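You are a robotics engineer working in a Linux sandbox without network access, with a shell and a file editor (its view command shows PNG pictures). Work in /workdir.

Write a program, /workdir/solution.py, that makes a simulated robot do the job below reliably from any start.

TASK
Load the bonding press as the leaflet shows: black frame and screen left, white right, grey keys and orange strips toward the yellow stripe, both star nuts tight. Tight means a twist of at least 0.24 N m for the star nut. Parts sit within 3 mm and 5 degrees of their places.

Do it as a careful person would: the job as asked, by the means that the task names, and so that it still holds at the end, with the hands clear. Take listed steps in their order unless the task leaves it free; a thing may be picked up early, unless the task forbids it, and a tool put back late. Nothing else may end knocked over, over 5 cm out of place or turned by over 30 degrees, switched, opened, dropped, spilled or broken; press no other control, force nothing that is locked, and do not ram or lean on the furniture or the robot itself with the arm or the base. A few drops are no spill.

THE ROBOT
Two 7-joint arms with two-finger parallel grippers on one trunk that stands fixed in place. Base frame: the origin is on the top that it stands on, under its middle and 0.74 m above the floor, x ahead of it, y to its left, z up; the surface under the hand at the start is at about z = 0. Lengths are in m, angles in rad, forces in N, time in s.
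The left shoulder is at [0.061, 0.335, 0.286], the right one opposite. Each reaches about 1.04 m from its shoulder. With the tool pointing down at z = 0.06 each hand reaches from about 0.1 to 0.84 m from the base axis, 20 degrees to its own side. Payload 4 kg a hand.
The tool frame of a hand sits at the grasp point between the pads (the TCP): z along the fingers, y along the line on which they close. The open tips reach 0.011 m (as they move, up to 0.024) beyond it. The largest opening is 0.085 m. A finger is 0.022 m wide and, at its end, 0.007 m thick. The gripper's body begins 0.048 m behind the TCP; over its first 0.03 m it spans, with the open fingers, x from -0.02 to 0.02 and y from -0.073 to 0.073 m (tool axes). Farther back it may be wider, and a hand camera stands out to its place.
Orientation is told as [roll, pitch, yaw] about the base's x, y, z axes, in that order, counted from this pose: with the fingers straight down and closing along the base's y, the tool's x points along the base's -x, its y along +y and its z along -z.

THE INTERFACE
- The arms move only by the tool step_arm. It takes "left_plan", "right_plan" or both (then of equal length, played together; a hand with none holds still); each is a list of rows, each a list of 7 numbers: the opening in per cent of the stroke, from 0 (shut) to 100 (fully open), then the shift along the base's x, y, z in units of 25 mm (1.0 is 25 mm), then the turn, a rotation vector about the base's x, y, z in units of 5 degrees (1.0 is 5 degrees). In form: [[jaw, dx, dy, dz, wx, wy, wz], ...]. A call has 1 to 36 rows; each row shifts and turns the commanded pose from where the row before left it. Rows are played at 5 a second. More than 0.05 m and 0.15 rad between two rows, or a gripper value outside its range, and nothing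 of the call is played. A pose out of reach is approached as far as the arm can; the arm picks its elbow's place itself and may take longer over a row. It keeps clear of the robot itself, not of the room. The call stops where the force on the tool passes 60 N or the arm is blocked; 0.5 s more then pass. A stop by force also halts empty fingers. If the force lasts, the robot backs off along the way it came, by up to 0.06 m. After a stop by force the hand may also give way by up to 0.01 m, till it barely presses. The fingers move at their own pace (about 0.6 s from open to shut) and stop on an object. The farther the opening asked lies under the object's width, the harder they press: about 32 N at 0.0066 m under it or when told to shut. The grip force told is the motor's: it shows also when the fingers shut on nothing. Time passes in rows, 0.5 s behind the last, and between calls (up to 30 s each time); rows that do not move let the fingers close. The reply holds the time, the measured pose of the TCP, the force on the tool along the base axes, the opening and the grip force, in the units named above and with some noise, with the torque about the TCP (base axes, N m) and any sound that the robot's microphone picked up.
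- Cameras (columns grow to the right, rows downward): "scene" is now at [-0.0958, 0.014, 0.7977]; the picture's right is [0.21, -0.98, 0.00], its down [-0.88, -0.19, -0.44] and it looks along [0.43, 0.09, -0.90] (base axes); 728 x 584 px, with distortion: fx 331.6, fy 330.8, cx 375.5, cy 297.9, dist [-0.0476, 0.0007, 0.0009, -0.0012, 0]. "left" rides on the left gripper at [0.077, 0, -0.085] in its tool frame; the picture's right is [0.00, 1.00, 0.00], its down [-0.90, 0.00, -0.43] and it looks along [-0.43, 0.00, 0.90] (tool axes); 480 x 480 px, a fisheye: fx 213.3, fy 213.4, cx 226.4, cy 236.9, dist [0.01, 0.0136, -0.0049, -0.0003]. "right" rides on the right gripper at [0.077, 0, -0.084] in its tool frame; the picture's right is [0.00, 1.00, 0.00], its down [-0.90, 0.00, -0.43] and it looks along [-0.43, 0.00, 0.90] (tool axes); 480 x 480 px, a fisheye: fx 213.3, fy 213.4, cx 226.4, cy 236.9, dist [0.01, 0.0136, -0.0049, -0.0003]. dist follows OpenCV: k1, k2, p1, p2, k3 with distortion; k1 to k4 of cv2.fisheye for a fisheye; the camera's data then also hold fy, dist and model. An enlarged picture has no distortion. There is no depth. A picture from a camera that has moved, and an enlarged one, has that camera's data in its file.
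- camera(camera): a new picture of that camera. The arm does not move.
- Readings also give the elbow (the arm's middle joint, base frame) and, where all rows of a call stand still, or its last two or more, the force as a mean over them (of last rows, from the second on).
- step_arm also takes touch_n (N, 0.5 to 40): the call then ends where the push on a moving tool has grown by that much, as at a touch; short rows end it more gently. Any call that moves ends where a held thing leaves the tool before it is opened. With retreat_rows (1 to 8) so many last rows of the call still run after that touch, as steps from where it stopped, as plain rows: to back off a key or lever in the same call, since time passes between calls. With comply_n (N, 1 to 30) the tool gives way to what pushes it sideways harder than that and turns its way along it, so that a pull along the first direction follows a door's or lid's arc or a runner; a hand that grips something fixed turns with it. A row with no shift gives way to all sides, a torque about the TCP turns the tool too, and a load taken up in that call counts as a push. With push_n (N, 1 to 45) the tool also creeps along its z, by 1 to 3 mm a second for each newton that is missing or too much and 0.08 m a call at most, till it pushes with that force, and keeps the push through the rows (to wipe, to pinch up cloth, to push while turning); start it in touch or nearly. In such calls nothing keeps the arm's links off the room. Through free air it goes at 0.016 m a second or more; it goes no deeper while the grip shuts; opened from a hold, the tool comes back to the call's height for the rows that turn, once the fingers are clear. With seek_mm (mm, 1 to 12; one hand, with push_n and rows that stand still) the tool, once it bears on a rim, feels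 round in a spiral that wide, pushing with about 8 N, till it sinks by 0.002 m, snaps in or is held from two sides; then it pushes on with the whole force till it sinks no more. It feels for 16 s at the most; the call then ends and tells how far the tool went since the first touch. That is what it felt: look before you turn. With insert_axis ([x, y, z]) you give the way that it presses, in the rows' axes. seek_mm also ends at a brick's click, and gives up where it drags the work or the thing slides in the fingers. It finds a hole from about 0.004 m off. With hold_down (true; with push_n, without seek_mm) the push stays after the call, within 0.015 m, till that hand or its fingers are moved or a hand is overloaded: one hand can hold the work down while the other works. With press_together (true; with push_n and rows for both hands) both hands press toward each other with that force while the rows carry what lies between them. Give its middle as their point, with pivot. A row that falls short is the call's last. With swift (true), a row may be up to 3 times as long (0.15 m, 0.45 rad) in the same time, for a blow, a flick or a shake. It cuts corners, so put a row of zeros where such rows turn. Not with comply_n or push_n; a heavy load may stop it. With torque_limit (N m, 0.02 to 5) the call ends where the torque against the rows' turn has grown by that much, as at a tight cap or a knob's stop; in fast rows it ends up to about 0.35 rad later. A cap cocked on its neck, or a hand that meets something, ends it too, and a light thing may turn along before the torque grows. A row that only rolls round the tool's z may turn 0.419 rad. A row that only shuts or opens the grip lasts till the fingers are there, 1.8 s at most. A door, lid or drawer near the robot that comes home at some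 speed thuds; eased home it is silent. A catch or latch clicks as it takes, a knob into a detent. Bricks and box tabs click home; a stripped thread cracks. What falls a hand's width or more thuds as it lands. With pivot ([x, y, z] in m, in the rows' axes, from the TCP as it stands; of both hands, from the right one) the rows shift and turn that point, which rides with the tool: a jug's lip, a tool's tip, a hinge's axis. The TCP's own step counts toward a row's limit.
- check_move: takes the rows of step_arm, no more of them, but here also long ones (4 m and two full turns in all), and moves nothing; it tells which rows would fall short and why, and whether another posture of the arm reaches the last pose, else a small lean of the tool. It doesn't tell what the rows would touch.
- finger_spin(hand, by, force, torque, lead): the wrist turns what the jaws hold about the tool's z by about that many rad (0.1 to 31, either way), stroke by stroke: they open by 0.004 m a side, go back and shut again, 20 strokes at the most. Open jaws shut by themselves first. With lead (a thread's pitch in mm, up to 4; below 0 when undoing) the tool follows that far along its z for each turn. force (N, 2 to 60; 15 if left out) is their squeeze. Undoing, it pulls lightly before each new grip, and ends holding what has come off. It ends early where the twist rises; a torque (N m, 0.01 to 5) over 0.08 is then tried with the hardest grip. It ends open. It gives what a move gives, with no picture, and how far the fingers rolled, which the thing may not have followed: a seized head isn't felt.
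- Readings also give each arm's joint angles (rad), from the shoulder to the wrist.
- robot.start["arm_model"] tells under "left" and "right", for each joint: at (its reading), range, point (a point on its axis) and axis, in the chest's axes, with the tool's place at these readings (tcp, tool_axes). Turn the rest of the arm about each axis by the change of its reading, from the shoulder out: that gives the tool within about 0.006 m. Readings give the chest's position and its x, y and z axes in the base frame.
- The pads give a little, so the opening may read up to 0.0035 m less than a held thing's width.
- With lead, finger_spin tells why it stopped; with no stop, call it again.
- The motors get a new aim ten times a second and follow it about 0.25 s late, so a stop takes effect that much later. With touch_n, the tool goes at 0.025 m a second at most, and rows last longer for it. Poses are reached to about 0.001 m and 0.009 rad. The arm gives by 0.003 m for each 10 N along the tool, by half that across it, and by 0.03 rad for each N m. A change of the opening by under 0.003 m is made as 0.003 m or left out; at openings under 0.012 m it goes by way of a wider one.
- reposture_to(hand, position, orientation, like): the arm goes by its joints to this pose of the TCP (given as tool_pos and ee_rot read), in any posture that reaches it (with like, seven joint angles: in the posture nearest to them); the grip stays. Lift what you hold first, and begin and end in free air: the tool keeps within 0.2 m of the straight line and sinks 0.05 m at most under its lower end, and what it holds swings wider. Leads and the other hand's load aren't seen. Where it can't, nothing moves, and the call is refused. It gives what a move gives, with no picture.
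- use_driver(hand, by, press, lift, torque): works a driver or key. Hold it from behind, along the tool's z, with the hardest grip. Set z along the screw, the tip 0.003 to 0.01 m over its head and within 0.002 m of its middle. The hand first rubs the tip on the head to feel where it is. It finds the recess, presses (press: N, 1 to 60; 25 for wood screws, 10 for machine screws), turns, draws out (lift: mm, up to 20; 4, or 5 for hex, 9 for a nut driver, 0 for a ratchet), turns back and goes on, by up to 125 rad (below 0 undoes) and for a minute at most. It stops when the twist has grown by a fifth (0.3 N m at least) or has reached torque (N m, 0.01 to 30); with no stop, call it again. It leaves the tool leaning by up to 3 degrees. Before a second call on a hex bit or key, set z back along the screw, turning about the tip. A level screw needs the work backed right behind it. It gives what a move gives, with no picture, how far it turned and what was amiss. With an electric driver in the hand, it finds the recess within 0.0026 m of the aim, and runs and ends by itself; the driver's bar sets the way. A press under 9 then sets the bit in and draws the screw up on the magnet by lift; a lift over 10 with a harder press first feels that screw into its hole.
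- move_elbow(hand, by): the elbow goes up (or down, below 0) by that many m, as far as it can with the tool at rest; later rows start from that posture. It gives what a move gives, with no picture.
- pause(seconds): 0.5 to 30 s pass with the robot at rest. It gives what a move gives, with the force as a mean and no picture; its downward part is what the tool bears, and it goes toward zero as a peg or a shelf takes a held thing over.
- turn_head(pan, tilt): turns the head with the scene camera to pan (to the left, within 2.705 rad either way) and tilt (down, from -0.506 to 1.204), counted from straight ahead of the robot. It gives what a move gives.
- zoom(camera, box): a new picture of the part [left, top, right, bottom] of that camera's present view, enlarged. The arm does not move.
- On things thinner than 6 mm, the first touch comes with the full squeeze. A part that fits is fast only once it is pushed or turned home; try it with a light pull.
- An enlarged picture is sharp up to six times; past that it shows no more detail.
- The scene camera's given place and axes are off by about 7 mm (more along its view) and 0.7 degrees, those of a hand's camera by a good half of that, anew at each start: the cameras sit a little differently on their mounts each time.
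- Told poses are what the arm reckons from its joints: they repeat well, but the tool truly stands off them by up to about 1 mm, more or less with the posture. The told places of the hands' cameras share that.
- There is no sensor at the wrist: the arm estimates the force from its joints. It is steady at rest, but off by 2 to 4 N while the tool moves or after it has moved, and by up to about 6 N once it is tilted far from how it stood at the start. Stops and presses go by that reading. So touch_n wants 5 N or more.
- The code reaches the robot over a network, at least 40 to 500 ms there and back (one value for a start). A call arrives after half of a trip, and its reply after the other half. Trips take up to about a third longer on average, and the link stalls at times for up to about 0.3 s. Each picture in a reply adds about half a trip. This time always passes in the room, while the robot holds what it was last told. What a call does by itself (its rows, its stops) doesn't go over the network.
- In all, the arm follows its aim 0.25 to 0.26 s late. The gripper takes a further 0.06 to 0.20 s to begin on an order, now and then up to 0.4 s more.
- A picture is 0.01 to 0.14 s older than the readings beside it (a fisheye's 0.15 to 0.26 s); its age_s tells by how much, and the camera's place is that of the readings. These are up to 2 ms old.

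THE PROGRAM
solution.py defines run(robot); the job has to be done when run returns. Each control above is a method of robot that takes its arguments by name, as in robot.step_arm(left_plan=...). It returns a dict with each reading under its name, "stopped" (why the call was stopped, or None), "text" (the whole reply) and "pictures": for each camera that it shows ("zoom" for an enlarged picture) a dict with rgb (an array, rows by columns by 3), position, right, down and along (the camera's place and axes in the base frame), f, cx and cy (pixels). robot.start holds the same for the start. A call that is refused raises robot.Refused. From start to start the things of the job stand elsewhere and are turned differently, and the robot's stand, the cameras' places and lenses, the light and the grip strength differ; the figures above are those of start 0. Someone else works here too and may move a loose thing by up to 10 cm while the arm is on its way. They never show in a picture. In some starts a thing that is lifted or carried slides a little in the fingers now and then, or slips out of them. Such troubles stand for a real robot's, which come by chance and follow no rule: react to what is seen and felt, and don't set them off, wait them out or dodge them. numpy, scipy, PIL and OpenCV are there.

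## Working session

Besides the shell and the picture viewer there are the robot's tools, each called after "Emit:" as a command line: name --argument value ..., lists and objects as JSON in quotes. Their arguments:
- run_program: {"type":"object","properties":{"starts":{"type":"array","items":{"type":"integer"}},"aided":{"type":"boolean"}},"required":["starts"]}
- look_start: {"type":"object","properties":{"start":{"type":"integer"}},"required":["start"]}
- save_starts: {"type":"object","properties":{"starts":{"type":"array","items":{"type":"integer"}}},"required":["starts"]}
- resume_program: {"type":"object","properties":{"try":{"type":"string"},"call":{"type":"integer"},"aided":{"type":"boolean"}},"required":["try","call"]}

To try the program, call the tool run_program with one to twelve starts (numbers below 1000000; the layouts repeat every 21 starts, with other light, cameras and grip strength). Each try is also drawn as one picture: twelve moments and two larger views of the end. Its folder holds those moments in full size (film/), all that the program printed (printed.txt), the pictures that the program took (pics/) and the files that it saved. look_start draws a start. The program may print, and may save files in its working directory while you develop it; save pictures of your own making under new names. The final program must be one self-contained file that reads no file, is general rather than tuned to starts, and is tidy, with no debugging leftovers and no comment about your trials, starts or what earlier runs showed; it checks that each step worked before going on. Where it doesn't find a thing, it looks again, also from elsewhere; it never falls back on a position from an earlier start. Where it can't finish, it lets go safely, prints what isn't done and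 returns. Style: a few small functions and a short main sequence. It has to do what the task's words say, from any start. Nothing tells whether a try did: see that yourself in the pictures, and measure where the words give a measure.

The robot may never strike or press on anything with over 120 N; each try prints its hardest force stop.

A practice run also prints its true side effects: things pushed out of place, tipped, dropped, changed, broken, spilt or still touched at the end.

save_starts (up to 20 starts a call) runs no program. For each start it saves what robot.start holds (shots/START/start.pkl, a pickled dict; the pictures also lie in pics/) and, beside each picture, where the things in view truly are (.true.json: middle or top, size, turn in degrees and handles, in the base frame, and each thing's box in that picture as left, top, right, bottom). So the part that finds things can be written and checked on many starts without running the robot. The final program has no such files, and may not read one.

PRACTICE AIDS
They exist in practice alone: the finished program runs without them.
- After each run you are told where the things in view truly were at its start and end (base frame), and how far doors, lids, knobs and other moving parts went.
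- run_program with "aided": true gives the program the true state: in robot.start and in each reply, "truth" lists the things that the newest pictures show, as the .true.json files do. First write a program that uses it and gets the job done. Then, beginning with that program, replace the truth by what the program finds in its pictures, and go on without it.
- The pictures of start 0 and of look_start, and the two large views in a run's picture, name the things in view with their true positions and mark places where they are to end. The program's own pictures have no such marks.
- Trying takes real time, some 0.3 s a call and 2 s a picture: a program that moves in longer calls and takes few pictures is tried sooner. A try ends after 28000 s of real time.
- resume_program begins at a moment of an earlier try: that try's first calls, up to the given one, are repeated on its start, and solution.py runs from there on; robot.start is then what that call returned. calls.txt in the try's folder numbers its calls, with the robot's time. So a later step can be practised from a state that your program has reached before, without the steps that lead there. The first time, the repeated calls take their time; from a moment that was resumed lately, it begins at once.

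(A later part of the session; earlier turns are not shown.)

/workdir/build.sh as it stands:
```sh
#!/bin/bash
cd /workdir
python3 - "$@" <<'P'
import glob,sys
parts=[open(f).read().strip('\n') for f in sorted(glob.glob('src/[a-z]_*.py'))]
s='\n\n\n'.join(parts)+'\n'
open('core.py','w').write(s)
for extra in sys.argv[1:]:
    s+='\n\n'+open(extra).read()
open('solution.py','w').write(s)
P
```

View /workdir/runs/046_start76/film.png

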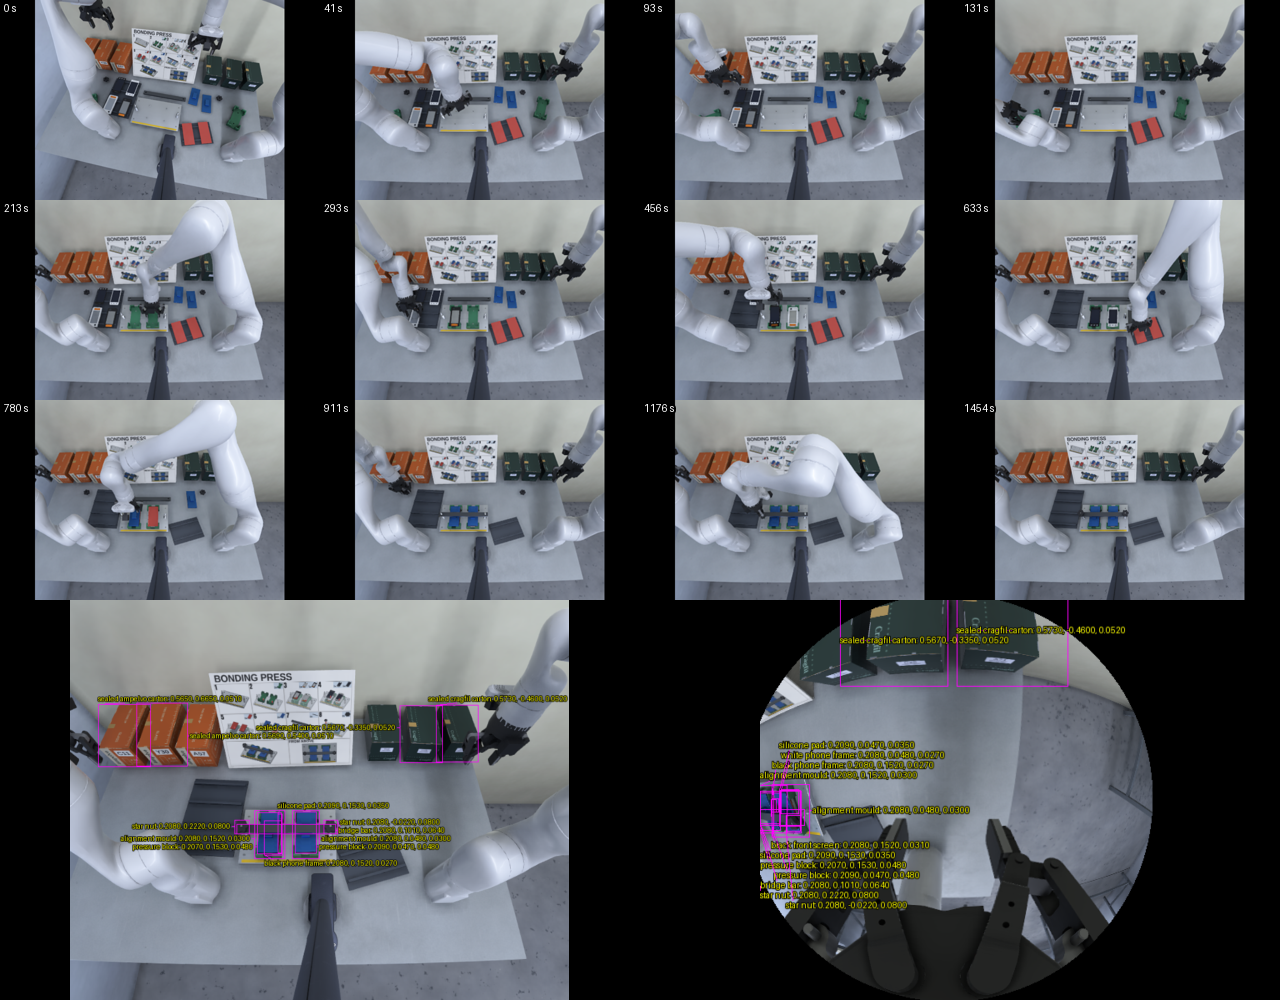

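```bash
cd /workdir && for s in 76 97; do grep -E "detect .* (pad|block)|== (pad|block) -1" -A0 runs/046_start$s/printed.txt | cut -c1-260; grep -E "== (pad|block) -1" -A4 runs/046_start$s/printed.txt | cut -c1-220; done; grep -E "== block -1" -A4 runs/046_start69/printed.txt | cut -c1-220;  grep -E "detect .* (pad|block)" runs/046_start69/printed.txt | cut -c1-260; grep -E "== (pad|block) -1" -A3 runs/041_start55/printed.txt | cut -c1-220
```

```text
 [48] detect left pad -> [<pad [ 137.29 -200.38   11.04   15.09   -0.03    0.  ]>, <pad [ 115.73 -103.75   12.74   14.94    0.01   -0.01]>] q=1.00/7 #15
 [52] detect left block -> [<block [ 334.65 -205.07    0.06    1.33   -0.21    3.89]>, <block [ 370.46 -118.08    0.91  173.54    0.01   -0.03]>] q=0.99/8 #17
--
== pad -1 at call [662.4, 380]
--
== block -1 at call [779.5, 452]
== pad -1 at call [662.4, 380]
 [380] route <pad [ 137.29 -200.38   11.04   15.09   -0.03    0.  ]> -> <right cost 25 grip [  4.31  -0.    22.   180.   -30.     0.  ] to [  0. -52.  33.   0.]>
 [385] look_at <pad [ 145.74 -188.45   14.12   15.24    0.05   -0.01]> -> view q=1.00/3 #98 truth ?
 [385] approach -> moved
 [385] route <pad [ 145.74 -188.45   14.12   15.24    0.05   -0.01]> -> <left cost 14 grip [  0.75  -0.    20.01 180.    -5.     0.  ] to [  0. -52.  33.   0.]>
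--
== block -1 at call [779.5, 452]
 [452] route <block [ 334.65 -205.07    0.06    1.33   -0.21    3.89]> -> <right cost 1 grip [  0.     0.    33.53 180.    -0.     0.  ] to [  0.  -52.   37.8   0. ]>
 [457] look_at <block [ 336.6  -192.93    0.16    0.49    0.04   -0.01]> -> view q=0.97/3 #115 truth ?
 [457] approach -> moved
 [457] route <block [ 336.6  -192.93    0.16    0.49    0.04   -0.01]> -> <right cost 1 grip [  0.     0.    33.53 180.    -0.     0.  ] to [  0.  -52.   37.8   0. ]>
 [48] detect left pad -> [<pad [ 137.56 -200.79   11.02   14.92   -0.02    0.  ]>, <pad [ 116.15 -103.84   13.06   15.     -0.01   -0.02]>] q=1.00/7 #15
 [52] detect left block -> [<block [ 334.61 -205.04   -0.15   -0.11    0.82    2.22]>, <block [ 370.91 -118.35    1.09  173.23    0.01   -0.03]>] q=1.00/8 #17
--
== pad -1 at call [657.8, 365]
--
== block -1 at call [778.6, 436]
== pad -1 at call [657.8, 365]
 [365] route <pad [ 137.56 -200.79   11.02   14.92   -0.02    0.  ]> -> <right cost 25 grip [  4.31  -0.    22.   180.   -30.     0.  ] to [ -0. -52.  33.   0.]>
 [370] look_at <pad [ 145.73 -189.02   14.03   15.05    0.01   -0.  ]> -> view q=1.00/3 #94 truth ?
 [370] approach -> moved
 [370] route <pad [ 145.73 -189.02   14.03   15.05    0.01   -0.  ]> -> <left cost 14 grip [  0.75  -0.    20.01 180.    -5.     0.  ] to [ -0. -52.  33.   0.]>
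--
== block -1 at call [778.6, 436]
 [436] route <block [ 334.61 -205.04   -0.15   -0.11    0.82    2.22]> -> <right cost 1 grip [  0.     0.    33.53 180.    -0.     0.  ] to [ -0.  -52.   37.8   0. ]>
 [441] look_at <block [ 336.15 -193.83   -0.3     0.5     0.04   -0.01]> -> view q=0.98/3 #111 truth ?
 [441] approach -> moved
 [441] route <block [ 336.15 -193.83   -0.3     0.5     0.04   -0.01]> -> <right cost 1 grip [  0.     0.    33.53 180.    -0.     0.  ] to [ -0.  -52.   37.8   0. ]>
== block -1 at call [572.6, 405]
 [405] route <block [ 366.39 -227.88   -1.07    1.33    0.22    3.47]> -> <right cost 1 grip [  0.     0.    33.53 180.    -0.     0.  ] to [ -0.  -52.   37.8   0. ]>
 [410] look_at <block [ 367.79 -217.72    0.57    1.3     0.03   -0.01]> -> view q=0.99/3 #107 truth ?
 [410] approach -> moved
 [410] route <block [ 367.79 -217.72    0.57    1.3     0.03   -0.01]> -> <right cost 1 grip [  0.     0.    33.53 180.    -0.     0.  ] to [ -0.  -52.   37.8   0. ]>
 [48] detect left pad -> [<pad [ 172.79 -197.97   13.32  166.23   -0.37   -4.48]>, <pad [ 194.97 -100.75   13.74  167.06    0.     -0.06]>] q=1.00/8 #15
 [52] detect left block -> [<block [ 366.39 -227.88   -1.07    1.33    0.22    3.47]>, <block [344.74 -89.99  -0.28  -1.48  -0.34   5.82]>] q=0.99/9 #17
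== pad -1 at call [554.4, 374]
 [374] route <pad [ 142.   -199.42   10.78   15.58   -0.02    0.02]> -> <right cost 25 grip [  4.31  -0.    22.   180.   -30.     0.  ] to [  0. -52.  33.   0.]>
 [379] look_at <pad [ 144.13 -189.71   13.05   15.38   -0.86    0.3 ]> -> view q=0.88/4 #99 truth ?
 [382] look_at <pad [ 145.71 -189.41   13.8    15.43   -0.05    0.  ]> -> view q=0.96/1 #100 truth ?
--
== block -1 at call [640.4, 440]
 [440] route <block [ 338.36 -202.78   -1.08   -0.29    0.9     3.41]> -> <right cost 1 grip [  0.     0.    33.53 180.    -0.     0.  ] to [  0.  -52.   37.8   0. ]>
 [446] look_at <block [ 336.55 -193.68    0.23    0.96    0.02   -0.01]> -> view q=0.99/3 #115 truth ?
 [449] look_at <block [ 337.09 -194.05    0.88    1.     -0.      0.  ]> -> view q=0.99/1 #116 truth ?
```

```bash
cd /workdir && ./build.sh && wc -l solution.py && cat src/a_geom.py src/b_parts.py
```

```text
1308 solution.py
"""Loads the bonding press in the leaflet's order: moulds, frames, screens, pads, blocks, bar, nuts.

Lengths are in mm and angles in degrees, except where the robot is spoken to. Poses are 4 x 4
matrices in the base frame. A part's origin is the middle of its underside and its x runs along
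it, away from the keys or the orange strip; the press's x points away from the yellow stripe.
"""
import itertools
from dataclasses import dataclass, replace

import cv2
import numpy as np
from numpy.linalg import inv, norm
from scipy.optimize import least_squares
from scipy.spatial.transform import Rotation


# ---------------------------------------------------------------- poses

def pose(x=0, y=0, z=0, yaw=0, pitch=0, roll=0):
    T = np.eye(4)
    T[:3, :3] = Rotation.from_euler("xyz", [roll, pitch, yaw], degrees=True).as_matrix()
    T[:3, 3] = x, y, z
    return T


def unpose(T):
    """x, y, z, yaw, pitch, roll of a pose."""
    return np.r_[T[:3, 3], Rotation.from_matrix(T[:3, :3]).as_euler("xyz", degrees=True)[::-1]]


def apply(T, points):
    return np.asarray(points, float) @ T[:3, :3].T + T[:3, 3]


def raised(T, dz):
    return pose(z=dz) @ T


def wrap(angle, period=360):
    return (angle + period / 2) % period - period / 2


def apart(A, B):
    """Distance between two poses as seen from above."""
    return norm(A[:2, 3] - B[:2, 3])


def lean(T):
    return np.degrees(np.arccos(min(1, abs(T[2, 2]))))


def corners(box):
    return np.array(list(itertools.product(*np.reshape(box, (3, 2)))), float)


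DOWN = pose(pitch=180)
# ---------------------------------------------------------------- the parts

LIGHT, DARK, EITHER = (1 / 3, 1 / 3, 1 / 3), (-1 / 3, -1 / 3, -1 / 3), (0, 0, 0)
GREEN, RED, BLUE, AMBER = (-1, 1, -.2), (1, -.5, -.5), (-.7, 0, .7), (.6, .1, -.7)
NOT_GREEN = (.5, -1, .5)


def edge(a, b, z, tone, drop=0, step=4):
    """Samples of an edge that has the part on its left: rows of point, outward normal, height
    of the face below the edge, and the tone by which the inside differs from the outside."""
    a, b = np.array(a, float), np.array(b, float)
    n = max(2, round(norm(b - a) / step))
    dx, dy = (b - a) / norm(b - a)
    return [[*(a + (b - a) * (i + .5) / n), z, dy, -dx, 0, drop, *tone] for i in range(n)]


def rect(x0, x1, y0, y1, z, tone, drop=0, step=4, trim=1):
    ends = [((x0 + trim, y0), (x1 - trim, y0)), ((x1, y0 + trim), (x1, y1 - trim)),
            ((x1 - trim, y1), (x0 + trim, y1)), ((x0, y1 - trim), (x0, y0 + trim))]
    return [row for a, b in ends if np.dot(np.subtract(b, a), np.subtract(b, a)) > 1
            for row in edge(a, b, z, tone, drop, step)]


def ring(x, y, r, z, tone, n=12, drop=0, lobe=0):
    a = (np.arange(n) + .5) * 2 * np.pi / n
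    radius, slope = r + lobe * np.cos(6 * a), -6 * lobe * np.sin(6 * a)
    out = a - np.arctan2(slope, radius)
    return [[x + q * np.cos(b), y + q * np.sin(b), z, np.cos(c), np.sin(c), 0, drop, *tone]
            for q, b, c in zip(radius, a, out)]


def fourfold(rows):
    """The rows together with their mirror images in x and y."""
    return [list(np.multiply(row, [sx, sy, 1, sx, sy, 1, 1, 1, 1, 1]))
            for sx in (1, -1) for sy in (1, -1) for row in rows]


def frame_edges(white, close):
    """From close by the metal plate may mirror a lamp, so there the strip tells black from white."""
    marks = DARK if white else LIGHT
    strip = AMBER if not close else (.1, -.4, -.6) if white else (.8, .2, 0)
    return (rect(-56.6, -44.4, -18.2, 18.2, 5, strip, step=2 if close else 2.5) + ring(50.5, 13.1, 5.5, 5, marks)
            + rect(-40.5, 40.5, -21.25, 21.25, 5, EITHER if close else marks, step=7 if close else 4)
            + (rect(-61.9, 61.9, -29.35, 29.35, 6.4, LIGHT, 6.4, step=12, trim=8) if white else []))


def screen_edges(white):
    marks = DARK if white else LIGHT
    return ([row for y in (-16, 0, 16) for row in rect(-54.6, -48.55, y - 4.55, y + 4.55, 4.2, marks, step=2)]
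            + edge((56, -11), (56, 11), 4.2, marks, step=2) + edge((54.55, 11), (54.55, -11), 4.2, marks, step=2)
            + rect(-43, 45, -25, 25, 4.2, DARK if white else EITHER, step=6 if white else 12)
            + rect(-60, 60, -27.5, 27.5, 4, LIGHT if white else EITHER, 4, step=8 if white else 16, trim=6))


@dataclass(eq=False)
class Kind:
    """What the program knows about one kind of thing."""
    name: str
    edges: list
    boxes: list                 # its solid, as x0, x1, y0, y1, z0, z1
    turn: float = 360           # the smallest turn that leaves it looking the same
    marks: list = None          # the edges by which it is spotted from afar, if they are others
    coarse: float = 3           # the size of its features from afar
    shown: float = .5           # the share of its edges that a picture should show
    contrast: float = .15       # the least that its edges usually show
    store: float = 0            # height of its underside where it is kept
    width: float = 0            # across the place where it is gripped
    pinch: float = 8            # how far under that width the jaws are sent
    tips: float = 0             # height of the fingertips over its underside in the grip
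    slide: float = 0            # how far from its middle it may be gripped
    seat: float = 0             # height of its underside in the press
    entry: float = 0            # how far over the seat it first meets the press
    early: float = 0            # how far over the seat the hand's way down ends
    tumbles: tuple = ()         # tilts and turns about its own z in which it may come to rest after a fall

    def __post_init__(self):
        self.edges = np.array(self.edges, float)
        self.marks = np.array(self.marks or [row for row in self.edges if any(row[7:])], float)
        self.hull = np.vstack([corners(box) for box in self.boxes])
        self.noun, self.plain, self.looks = self.name.split()[-1], self, [self]

    def add_faint_look(self, marks):
        """Adds how it shows on a ground of its own shade, where its outline may be lighter or darker."""
        edges = [[*row[:7], *EITHER] if row[6] else row for row in self.edges]
        self.looks.append(replace(self, edges=edges, marks=marks, coarse=2.5, contrast=.06))
        self.looks[-1].plain = self


PLATE, POST, NEST = 16, 122.4, 52       # the press: height of its plate, y of its posts and of its moulds
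PRESS = Kind("press",
             rect(-83, -74, -130.8, 130.8, PLATE, AMBER, step=6) + rect(-85, 85, -140, 140, PLATE, EITHER, step=5)
             + fourfold(ring(60, 126, 4.25, PLATE, EITHER)),
             [(-85, 85, -140, 140, 0, PLATE)]
             + [(-r, r, y - r, y + r, 0, top) for y in (POST, -POST) for r, top in ((8, 57), (4, 87))])
MOULD = Kind("mould",
             fourfold(edge((36, 28.1), (0, 28.1), 8.2, GREEN, 8.2) + edge((70.1, 0), (70.1, 10), 8.2, GREEN, 8.2)
                      + edge((69, 36.1), (41, 36.1), 27.6, GREEN, 27.6, 3)
                      + edge((70.1, 13), (70.1, 35), 27.6, GREEN, 27.6, 3)
                      + edge((40.2, 35.5), (40.2, 32), 27.6, GREEN, 27.6))
             + ring(40.1, 0, 3.2, 8.2, NOT_GREEN) + ring(-40.1, 0, 3.2, 8.2, NOT_GREEN),
             [(-70, 70, -28, 28, 0, 8)]
             + [(*sorted((sx * x, sx * 70)), *sorted((sy * y, sy * 36)), 0, 27.5)
                for sx in (1, -1) for sy in (1, -1) for x, y in ((40.3, 30), (62.5, 12))],
             turn=180, coarse=4, contrast=.09, width=56, tips=1, slide=18, seat=PLATE, entry=6)
BLACK_FRAME, WHITE_FRAME = (
    Kind(name + " frame", frame_edges(name == "white", True), [(-61.5, 61.5, -29, 29, 0, 5)],
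         marks=frame_edges(name == "white", False), coarse=2, contrast=.15,
         store=14, width=58, tips=-2, slide=18, seat=24, entry=20) for name in ("black", "white"))
BLACK_SCREEN, WHITE_SCREEN = (
    Kind(name + " screen", screen_edges(name == "white"), [(-60, 60, -27.5, 27.5, 0, 4)], coarse=1.5, contrast=.12,
         store=14, width=55, pinch=4, tips=-1, slide=18, seat=29, entry=15, early=2.4) for name in ("black", "white"))
PAD = Kind("pad", rect(-61, 61, -28.5, 28.5, 5, RED, 5, step=3, trim=2), [(-61, 61, -28.5, 28.5, 0, 5)],
           turn=180, contrast=.25, store=14, width=57, pinch=4, tips=-.5, slide=18, seat=33, entry=11)
BLOCK = Kind("block", rect(-61, 61, -28.5, 28.5, 7, BLUE, 7, step=3, trim=2),
             [(-61, 61, -28.5, 28.5, 0, 7), (-20, 20, -12, 12, 7, 20)],
             turn=180, width=24, tips=9.5, seat=37.8, entry=6)
HOLES = ring(POST, 0, 5, 12, DARK, 24) + ring(-POST, 0, 5, 12, DARK, 24)
BAR = Kind("bar", fourfold(edge((136, 12), (0, 12), 12, EITHER, step=8)
                           + edge((137, 0), (137, 11), 12, EITHER, step=1.5)) + HOLES,
           [(-137, 137, -12, 12, 0, 12)], turn=180, marks=rect(-137, 137, -12, 12, 12, DARK, 12, step=8) + HOLES,
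           shown=.7, contrast=.07, width=24, tips=3, seat=58, entry=29, tumbles=((90, 0),))
BORE = ring(0, 0, 4.3, 19.6, DARK, 20)
NUT = Kind("nut", ring(0, 0, 17, 18.9, DARK, 72, drop=10.7, lobe=2) + BORE, [(-14, 14, -14, 14, 0, 19)],
           turn=60, contrast=.2, width=34, pinch=11, tips=7, seat=70, entry=17, early=8,
           tumbles=((46, 0), (90, 0), (90, 30)))
UPTURNED_NUT = Kind("nut", ring(0, 0, 17, 11.6, DARK, 72, drop=10.7, lobe=2) + ring(0, 0, 8.5, 19.6, EITHER, 36) + BORE,
                    [(-14, 14, -14, 14, 0, 11), (-6, 6, -6, 6, 11, 19)],
                    turn=60, contrast=.12, width=17.5, tips=12.5, entry=4, tumbles=((90, 0), (90, 30)))
BAR.add_faint_look(rect(-137, 137, -12, 12, 12, EITHER, step=12) + HOLES)
NUT.add_faint_look(BORE)
UPTURNED_NUT.add_faint_look(BORE)
PRESS_WITH_MOULDS = Kind("loaded press",
                         [*PRESS.edges, *(row + [0, y, PLATE, *[0] * 7] for y in (NEST, -NEST) for row in MOULD.edges)],
                         PRESS.boxes, contrast=.1)
```

```bash
cd /workdir && cat src/c_vision.py; grep -n -E "open\(|pickle|truth|print\(|import " solution.py; awk 'length>120' solution.py | wc -l; python3 -m pyflakes solution.py 2>&1 | head
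```

```text
# ---------------------------------------------------------------- seeing

FLAT = (30, 30, .3, 15, .05, .05)       # leeway of a fit: x, y, z, yaw, pitch, roll


class View:
    """A picture with its camera's pose and the solids that may stand in its way."""

    def __init__(self, picture, T=None, solids=()):
        self.lens, self.solids = picture, list(solids)
        self.rgb = cv2.GaussianBlur(picture["rgb"].astype(np.float32), (0, 0), .7)
        self.T = told_camera(picture) if T is None else T

    def project(self, points):
        p, c = self.lens, apply(inv(self.T), points)
        xy = c[:, :2] / np.maximum(c[:, 2:], 1)
        r = norm(xy, axis=1, keepdims=True) + 1e-9
        k = p.get("dist")
        if p.get("model") == "fisheye":
            t = np.arctan(r)
            xy = xy / r * t * np.polyval([*k[::-1], 1], np.minimum(t, 1.3) ** 2)
        elif k is not None:
            swap = xy[:, ::-1] * xy
            xy = (xy * np.polyval([k[4], k[1], k[0], 1], np.minimum(r, 1.8) ** 2)
                  + 2 * swap * [k[2], k[3]] + (r ** 2 + 2 * xy ** 2) * [k[3], k[2]])
        return xy * [p["f"], p.get("fy", p["f"])] + [p["cx"] - .5, p["cy"] - .5]

    def inside(self, uv, margin=4):
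        h, w = self.rgb.shape[:2]
        ok = np.all((uv > margin) & (uv < [w - margin, h - margin]), axis=1)
        if self.lens.get("model") == "fisheye":
            ok &= norm(uv - [self.lens["cx"], self.lens["cy"]], axis=1) < .49 * w - margin
        return ok

    def hidden(self, points, solids=()):
        out = np.zeros(len(points), bool)
        for T, box in [*self.solids, *solids]:
            eye = apply(inv(T), self.T[:3, 3])
            ray = apply(inv(T), points) - eye + 1e-9
            t = (np.reshape(box, (3, 2)).T[:, None] - eye) / ray
            enter, leave = t.min(0).max(1), t.max(0).min(1)
            out |= (enter < leave) & (enter > 0) & (enter < .99)
        return out

    def sample(self, uv):
        uv = uv.astype(np.float32)
        return cv2.remap(self.rgb, uv[..., 0], uv[..., 1], cv2.INTER_LINEAR, borderMode=cv2.BORDER_REPLICATE)

    def plan(self, area, z, cell):
        """The area (x0, x1, y0, y1) at height z as seen from above, and which cells are in sight."""
        x, y = np.meshgrid(np.arange(*area[:2], cell), np.arange(*area[2:], cell), indexing="ij")
        points = np.c_[x.ravel(), y.ravel(), np.full(x.size, z)]
        uv = self.project(points)
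        return self.sample(uv.reshape(*x.shape, 2)), self.inside(uv).reshape(x.shape)


def told_camera(picture):
    T = np.eye(4)
    T[:3, :3] = Rotation.from_matrix(np.c_[picture["right"], picture["down"], picture["along"]]).as_matrix()
    T[:3, 3] = np.multiply(picture["position"], 1000)
    return T


def solid(kind, T):
    return [(T, box) for box in kind.boxes]


def find_edges(view, kind, T, reach):
    """Looks within reach of each edge sample in sight for the edge in the picture. Gives the
    samples, their directions and offsets in pixels, pixels per mm and the edges' strengths."""
    points, out, drop, tone = np.split(kind.edges, [3, 6, 7], axis=1)
    facing = np.sum((apply(inv(T), view.T[:3, 3]) - points) * out, axis=1, keepdims=True) > 0
    points = points - facing * drop * [0, 0, 1]
    uv = view.project(apply(T, points))
    ok = view.inside(uv) & ~view.hidden(apply(T, points + .5 * out + [0, 0, .3]), solid(kind, T))
    if not ok.any():
        return None
    points, out, tone, uv = points[ok], out[ok], tone[ok], uv[ok]
    along = view.project(apply(T, points + .1 * np.cross([0, 0, 1], out))) - uv
    scale = norm(along, axis=1) * 10
    along /= norm(along, axis=1, keepdims=True)
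    across = along[:, ::-1] * [1, -1]
    across *= np.sign(np.sum(across * (view.project(apply(T, points + .1 * out)) - uv), axis=1))[:, None]
    pitch = np.maximum(reach * scale, 2.5) / 10
    steps = np.arange(-12, 13) * pitch[:, None]
    profile = np.mean([view.sample((uv + s * along * np.minimum(scale, 4)[:, None])[:, None]
                                   + steps[..., None] * across[:, None]) for s in (-.6, -.3, 0, .3, .6)], axis=0)
    jump = (profile[:, :-2] - profile[:, 2:]) / (profile.mean((1, 2)) + 25)[:, None, None]
    signed = np.einsum("nsc,nc->ns", jump, tone)
    answer = np.where(tone.any(axis=1)[:, None], signed, norm(jump, axis=2) / 1.7)
    answer /= np.minimum(pitch, 1)[:, None]
    peak = (answer[:, 1:-1] >= answer[:, :-2]) & (answer[:, 1:-1] > answer[:, 2:])
    merit = np.sqrt(np.maximum(answer[:, 1:-1], 0)) * peak * np.exp(-(np.arange(-10, 11) / 12) ** 2)
    rows, best = np.arange(len(uv)), merit.argmax(1) + 1
    a, b, c = (answer[rows, best + d] for d in (-1, 0, 1))
    offset = (best - 11 + np.clip((a - c) / (2 * np.minimum(a - 2 * b + c, -1e-9)), -1, 1)) * pitch
    return points, across, offset, scale, np.where(merit.max(1) > 0, b, 0)


def fit(views, kind, start, leeway=FLAT, reach=5):
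    """Draws the pose onto the edges in the pictures. Gives it with the share of edges that match."""
    x, leeway = np.zeros(6), np.array(leeway, float)
    for reach in np.geomspace(reach, .6, 7):
        T = start @ pose(*x)
        nudged = [start @ pose(*(x + d)) for d in np.eye(6) * .01]
        found = []
        for view in views:
            edges = find_edges(view, kind, T, reach)
            if edges:
                points, across, offset, scale, strength = edges
                uv = view.project(apply(T, points))
                J = np.transpose([np.sum((view.project(apply(N, points)) - uv) * across, 1) * 100 for N in nudged])
                found.append(np.c_[J, offset, scale, strength])
        if sum(map(len, found)) < .15 * len(kind.edges):
            return start, 0
        J, (offset, scale, strength) = np.vstack(found)[:, :6], np.vstack(found)[:, 6:].T
        step = np.zeros(6)
        for spread in (1, .6, .4, .3):
            miss = (offset - J @ step) / np.maximum(spread * reach * scale, .5)
            weight = strength ** 2 / (strength ** 2 + kind.contrast ** 2) / (1 + miss ** 2) ** 2
            pull = J.T * weight
            step = np.linalg.solve(pull @ J + np.diag(leeway ** -2.), pull @ offset - x / leeway ** 2)
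        x += step
    match = (abs(offset - J @ step) < np.maximum(.8, .3 * scale)) * np.clip(2 * strength / kind.contrast - 1, 0, 1)
    return start @ pose(*x), match.sum() / max(len(match), kind.shown * len(kind.edges))


def spot(view, kind, area, z, count=4):
    """The likeliest poses of a thing that lies flat at height z within the area."""
    cell = min(kind.coarse, 2.5)
    reach = np.abs(kind.hull[:, :2]).max()
    pad = int(norm(kind.hull[:, :2], axis=1).max() / cell) + 3
    origin = np.array(area[::2]) - pad * cell
    wide = np.add(area, np.array([-1, 1, -1, 1]) * pad * cell)
    rgb, seen = view.plan(wide, z + np.median(kind.marks[:, 2] - kind.marks[:, 6] / 2), cell)
    shade = cv2.GaussianBlur(np.log(rgb + 25), (0, 0), .8 * kind.coarse / cell)
    gx, gy = (g * seen[..., None] * kind.coarse / cell for g in np.gradient(shade, axis=(0, 1)))
    edges = kind.marks[np.linspace(0, len(kind.marks) - 1, 70).astype(int)]
    answers, (h, w) = {}, np.subtract(seen.shape, 2 * pad)
    best, best_yaw = np.zeros((h, w), np.int16), np.zeros((h, w))
    for yaw in np.linspace(0, kind.turn, int(kind.turn * reach / 100 / kind.coarse), endpoint=False):
        turn, total = pose(yaw=yaw), np.zeros((h, w), np.int16)
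        for (i, j, _), (nx, ny, _), tone in zip(np.rint(apply(turn, edges[:, :3]) / cell).astype(int) + pad,
                                                apply(turn, edges[:, 3:6]), edges[:, 7:]):
            key = (round(np.arctan2(ny, nx) * 8 / np.pi) % 16, *tone)
            if key not in answers:
                a = key[0] * np.pi / 8
                g = -(gx * np.float32(np.cos(a)) + gy * np.float32(np.sin(a)))
                g = g @ tone.astype(np.float32) if tone.any() else norm(g, axis=2) / 1.7
                answers[key] = (100 * g / (abs(g) + .08)).astype(np.int16)
            total += answers[key][i:i + h, j:j + w]
        better = total > best
        best[better], best_yaw[better] = total[better], yaw
    poses = []
    for _ in range(count):
        i, j = np.unravel_index(best.argmax(), best.shape)
        poses.append(pose(*(origin + (np.array([i, j]) + pad) * cell), z, best_yaw[i, j]))
        cv2.circle(best, (int(j), int(i)), int(20 / cell), 0, -1)
    return poses
7:import itertools
8:from dataclasses import dataclass, replace
10:import cv2
11:import numpy as np
12:from numpy.linalg import inv, norm
13:from scipy.optimize import least_squares
14:from scipy.spatial.transform import Rotation
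1305:        print("The press is loaded and both nuts are tight.")
1307:        print(f"Stopped: {reason}. Not done:", ", ".join(f"{kind.name} ({SIDES[side]})" for kind, side in todo))
0
python3.13: No module named pyflakes
```

```bash
cd /workdir && ./build.sh && cp solution.py final_047.py && md5sum solution.py && tail -12 solution.py
```

```text
b3572ce7d802f23559dd40b1bba05429  solution.py

def run(robot):
    bench, todo = Bench(robot), list(STEPS)
    try:
        prepare(bench)
        while todo:
            install(bench, *todo[0])
            todo.pop(0)
        print("The press is loaded and both nuts are tight.")
    except (GiveUp, robot.Refused) as reason:
        print(f"Stopped: {reason}. Not done:", ", ".join(f"{kind.name} ({SIDES[side]})" for kind, side in todo))
    withdraw(bench)
```

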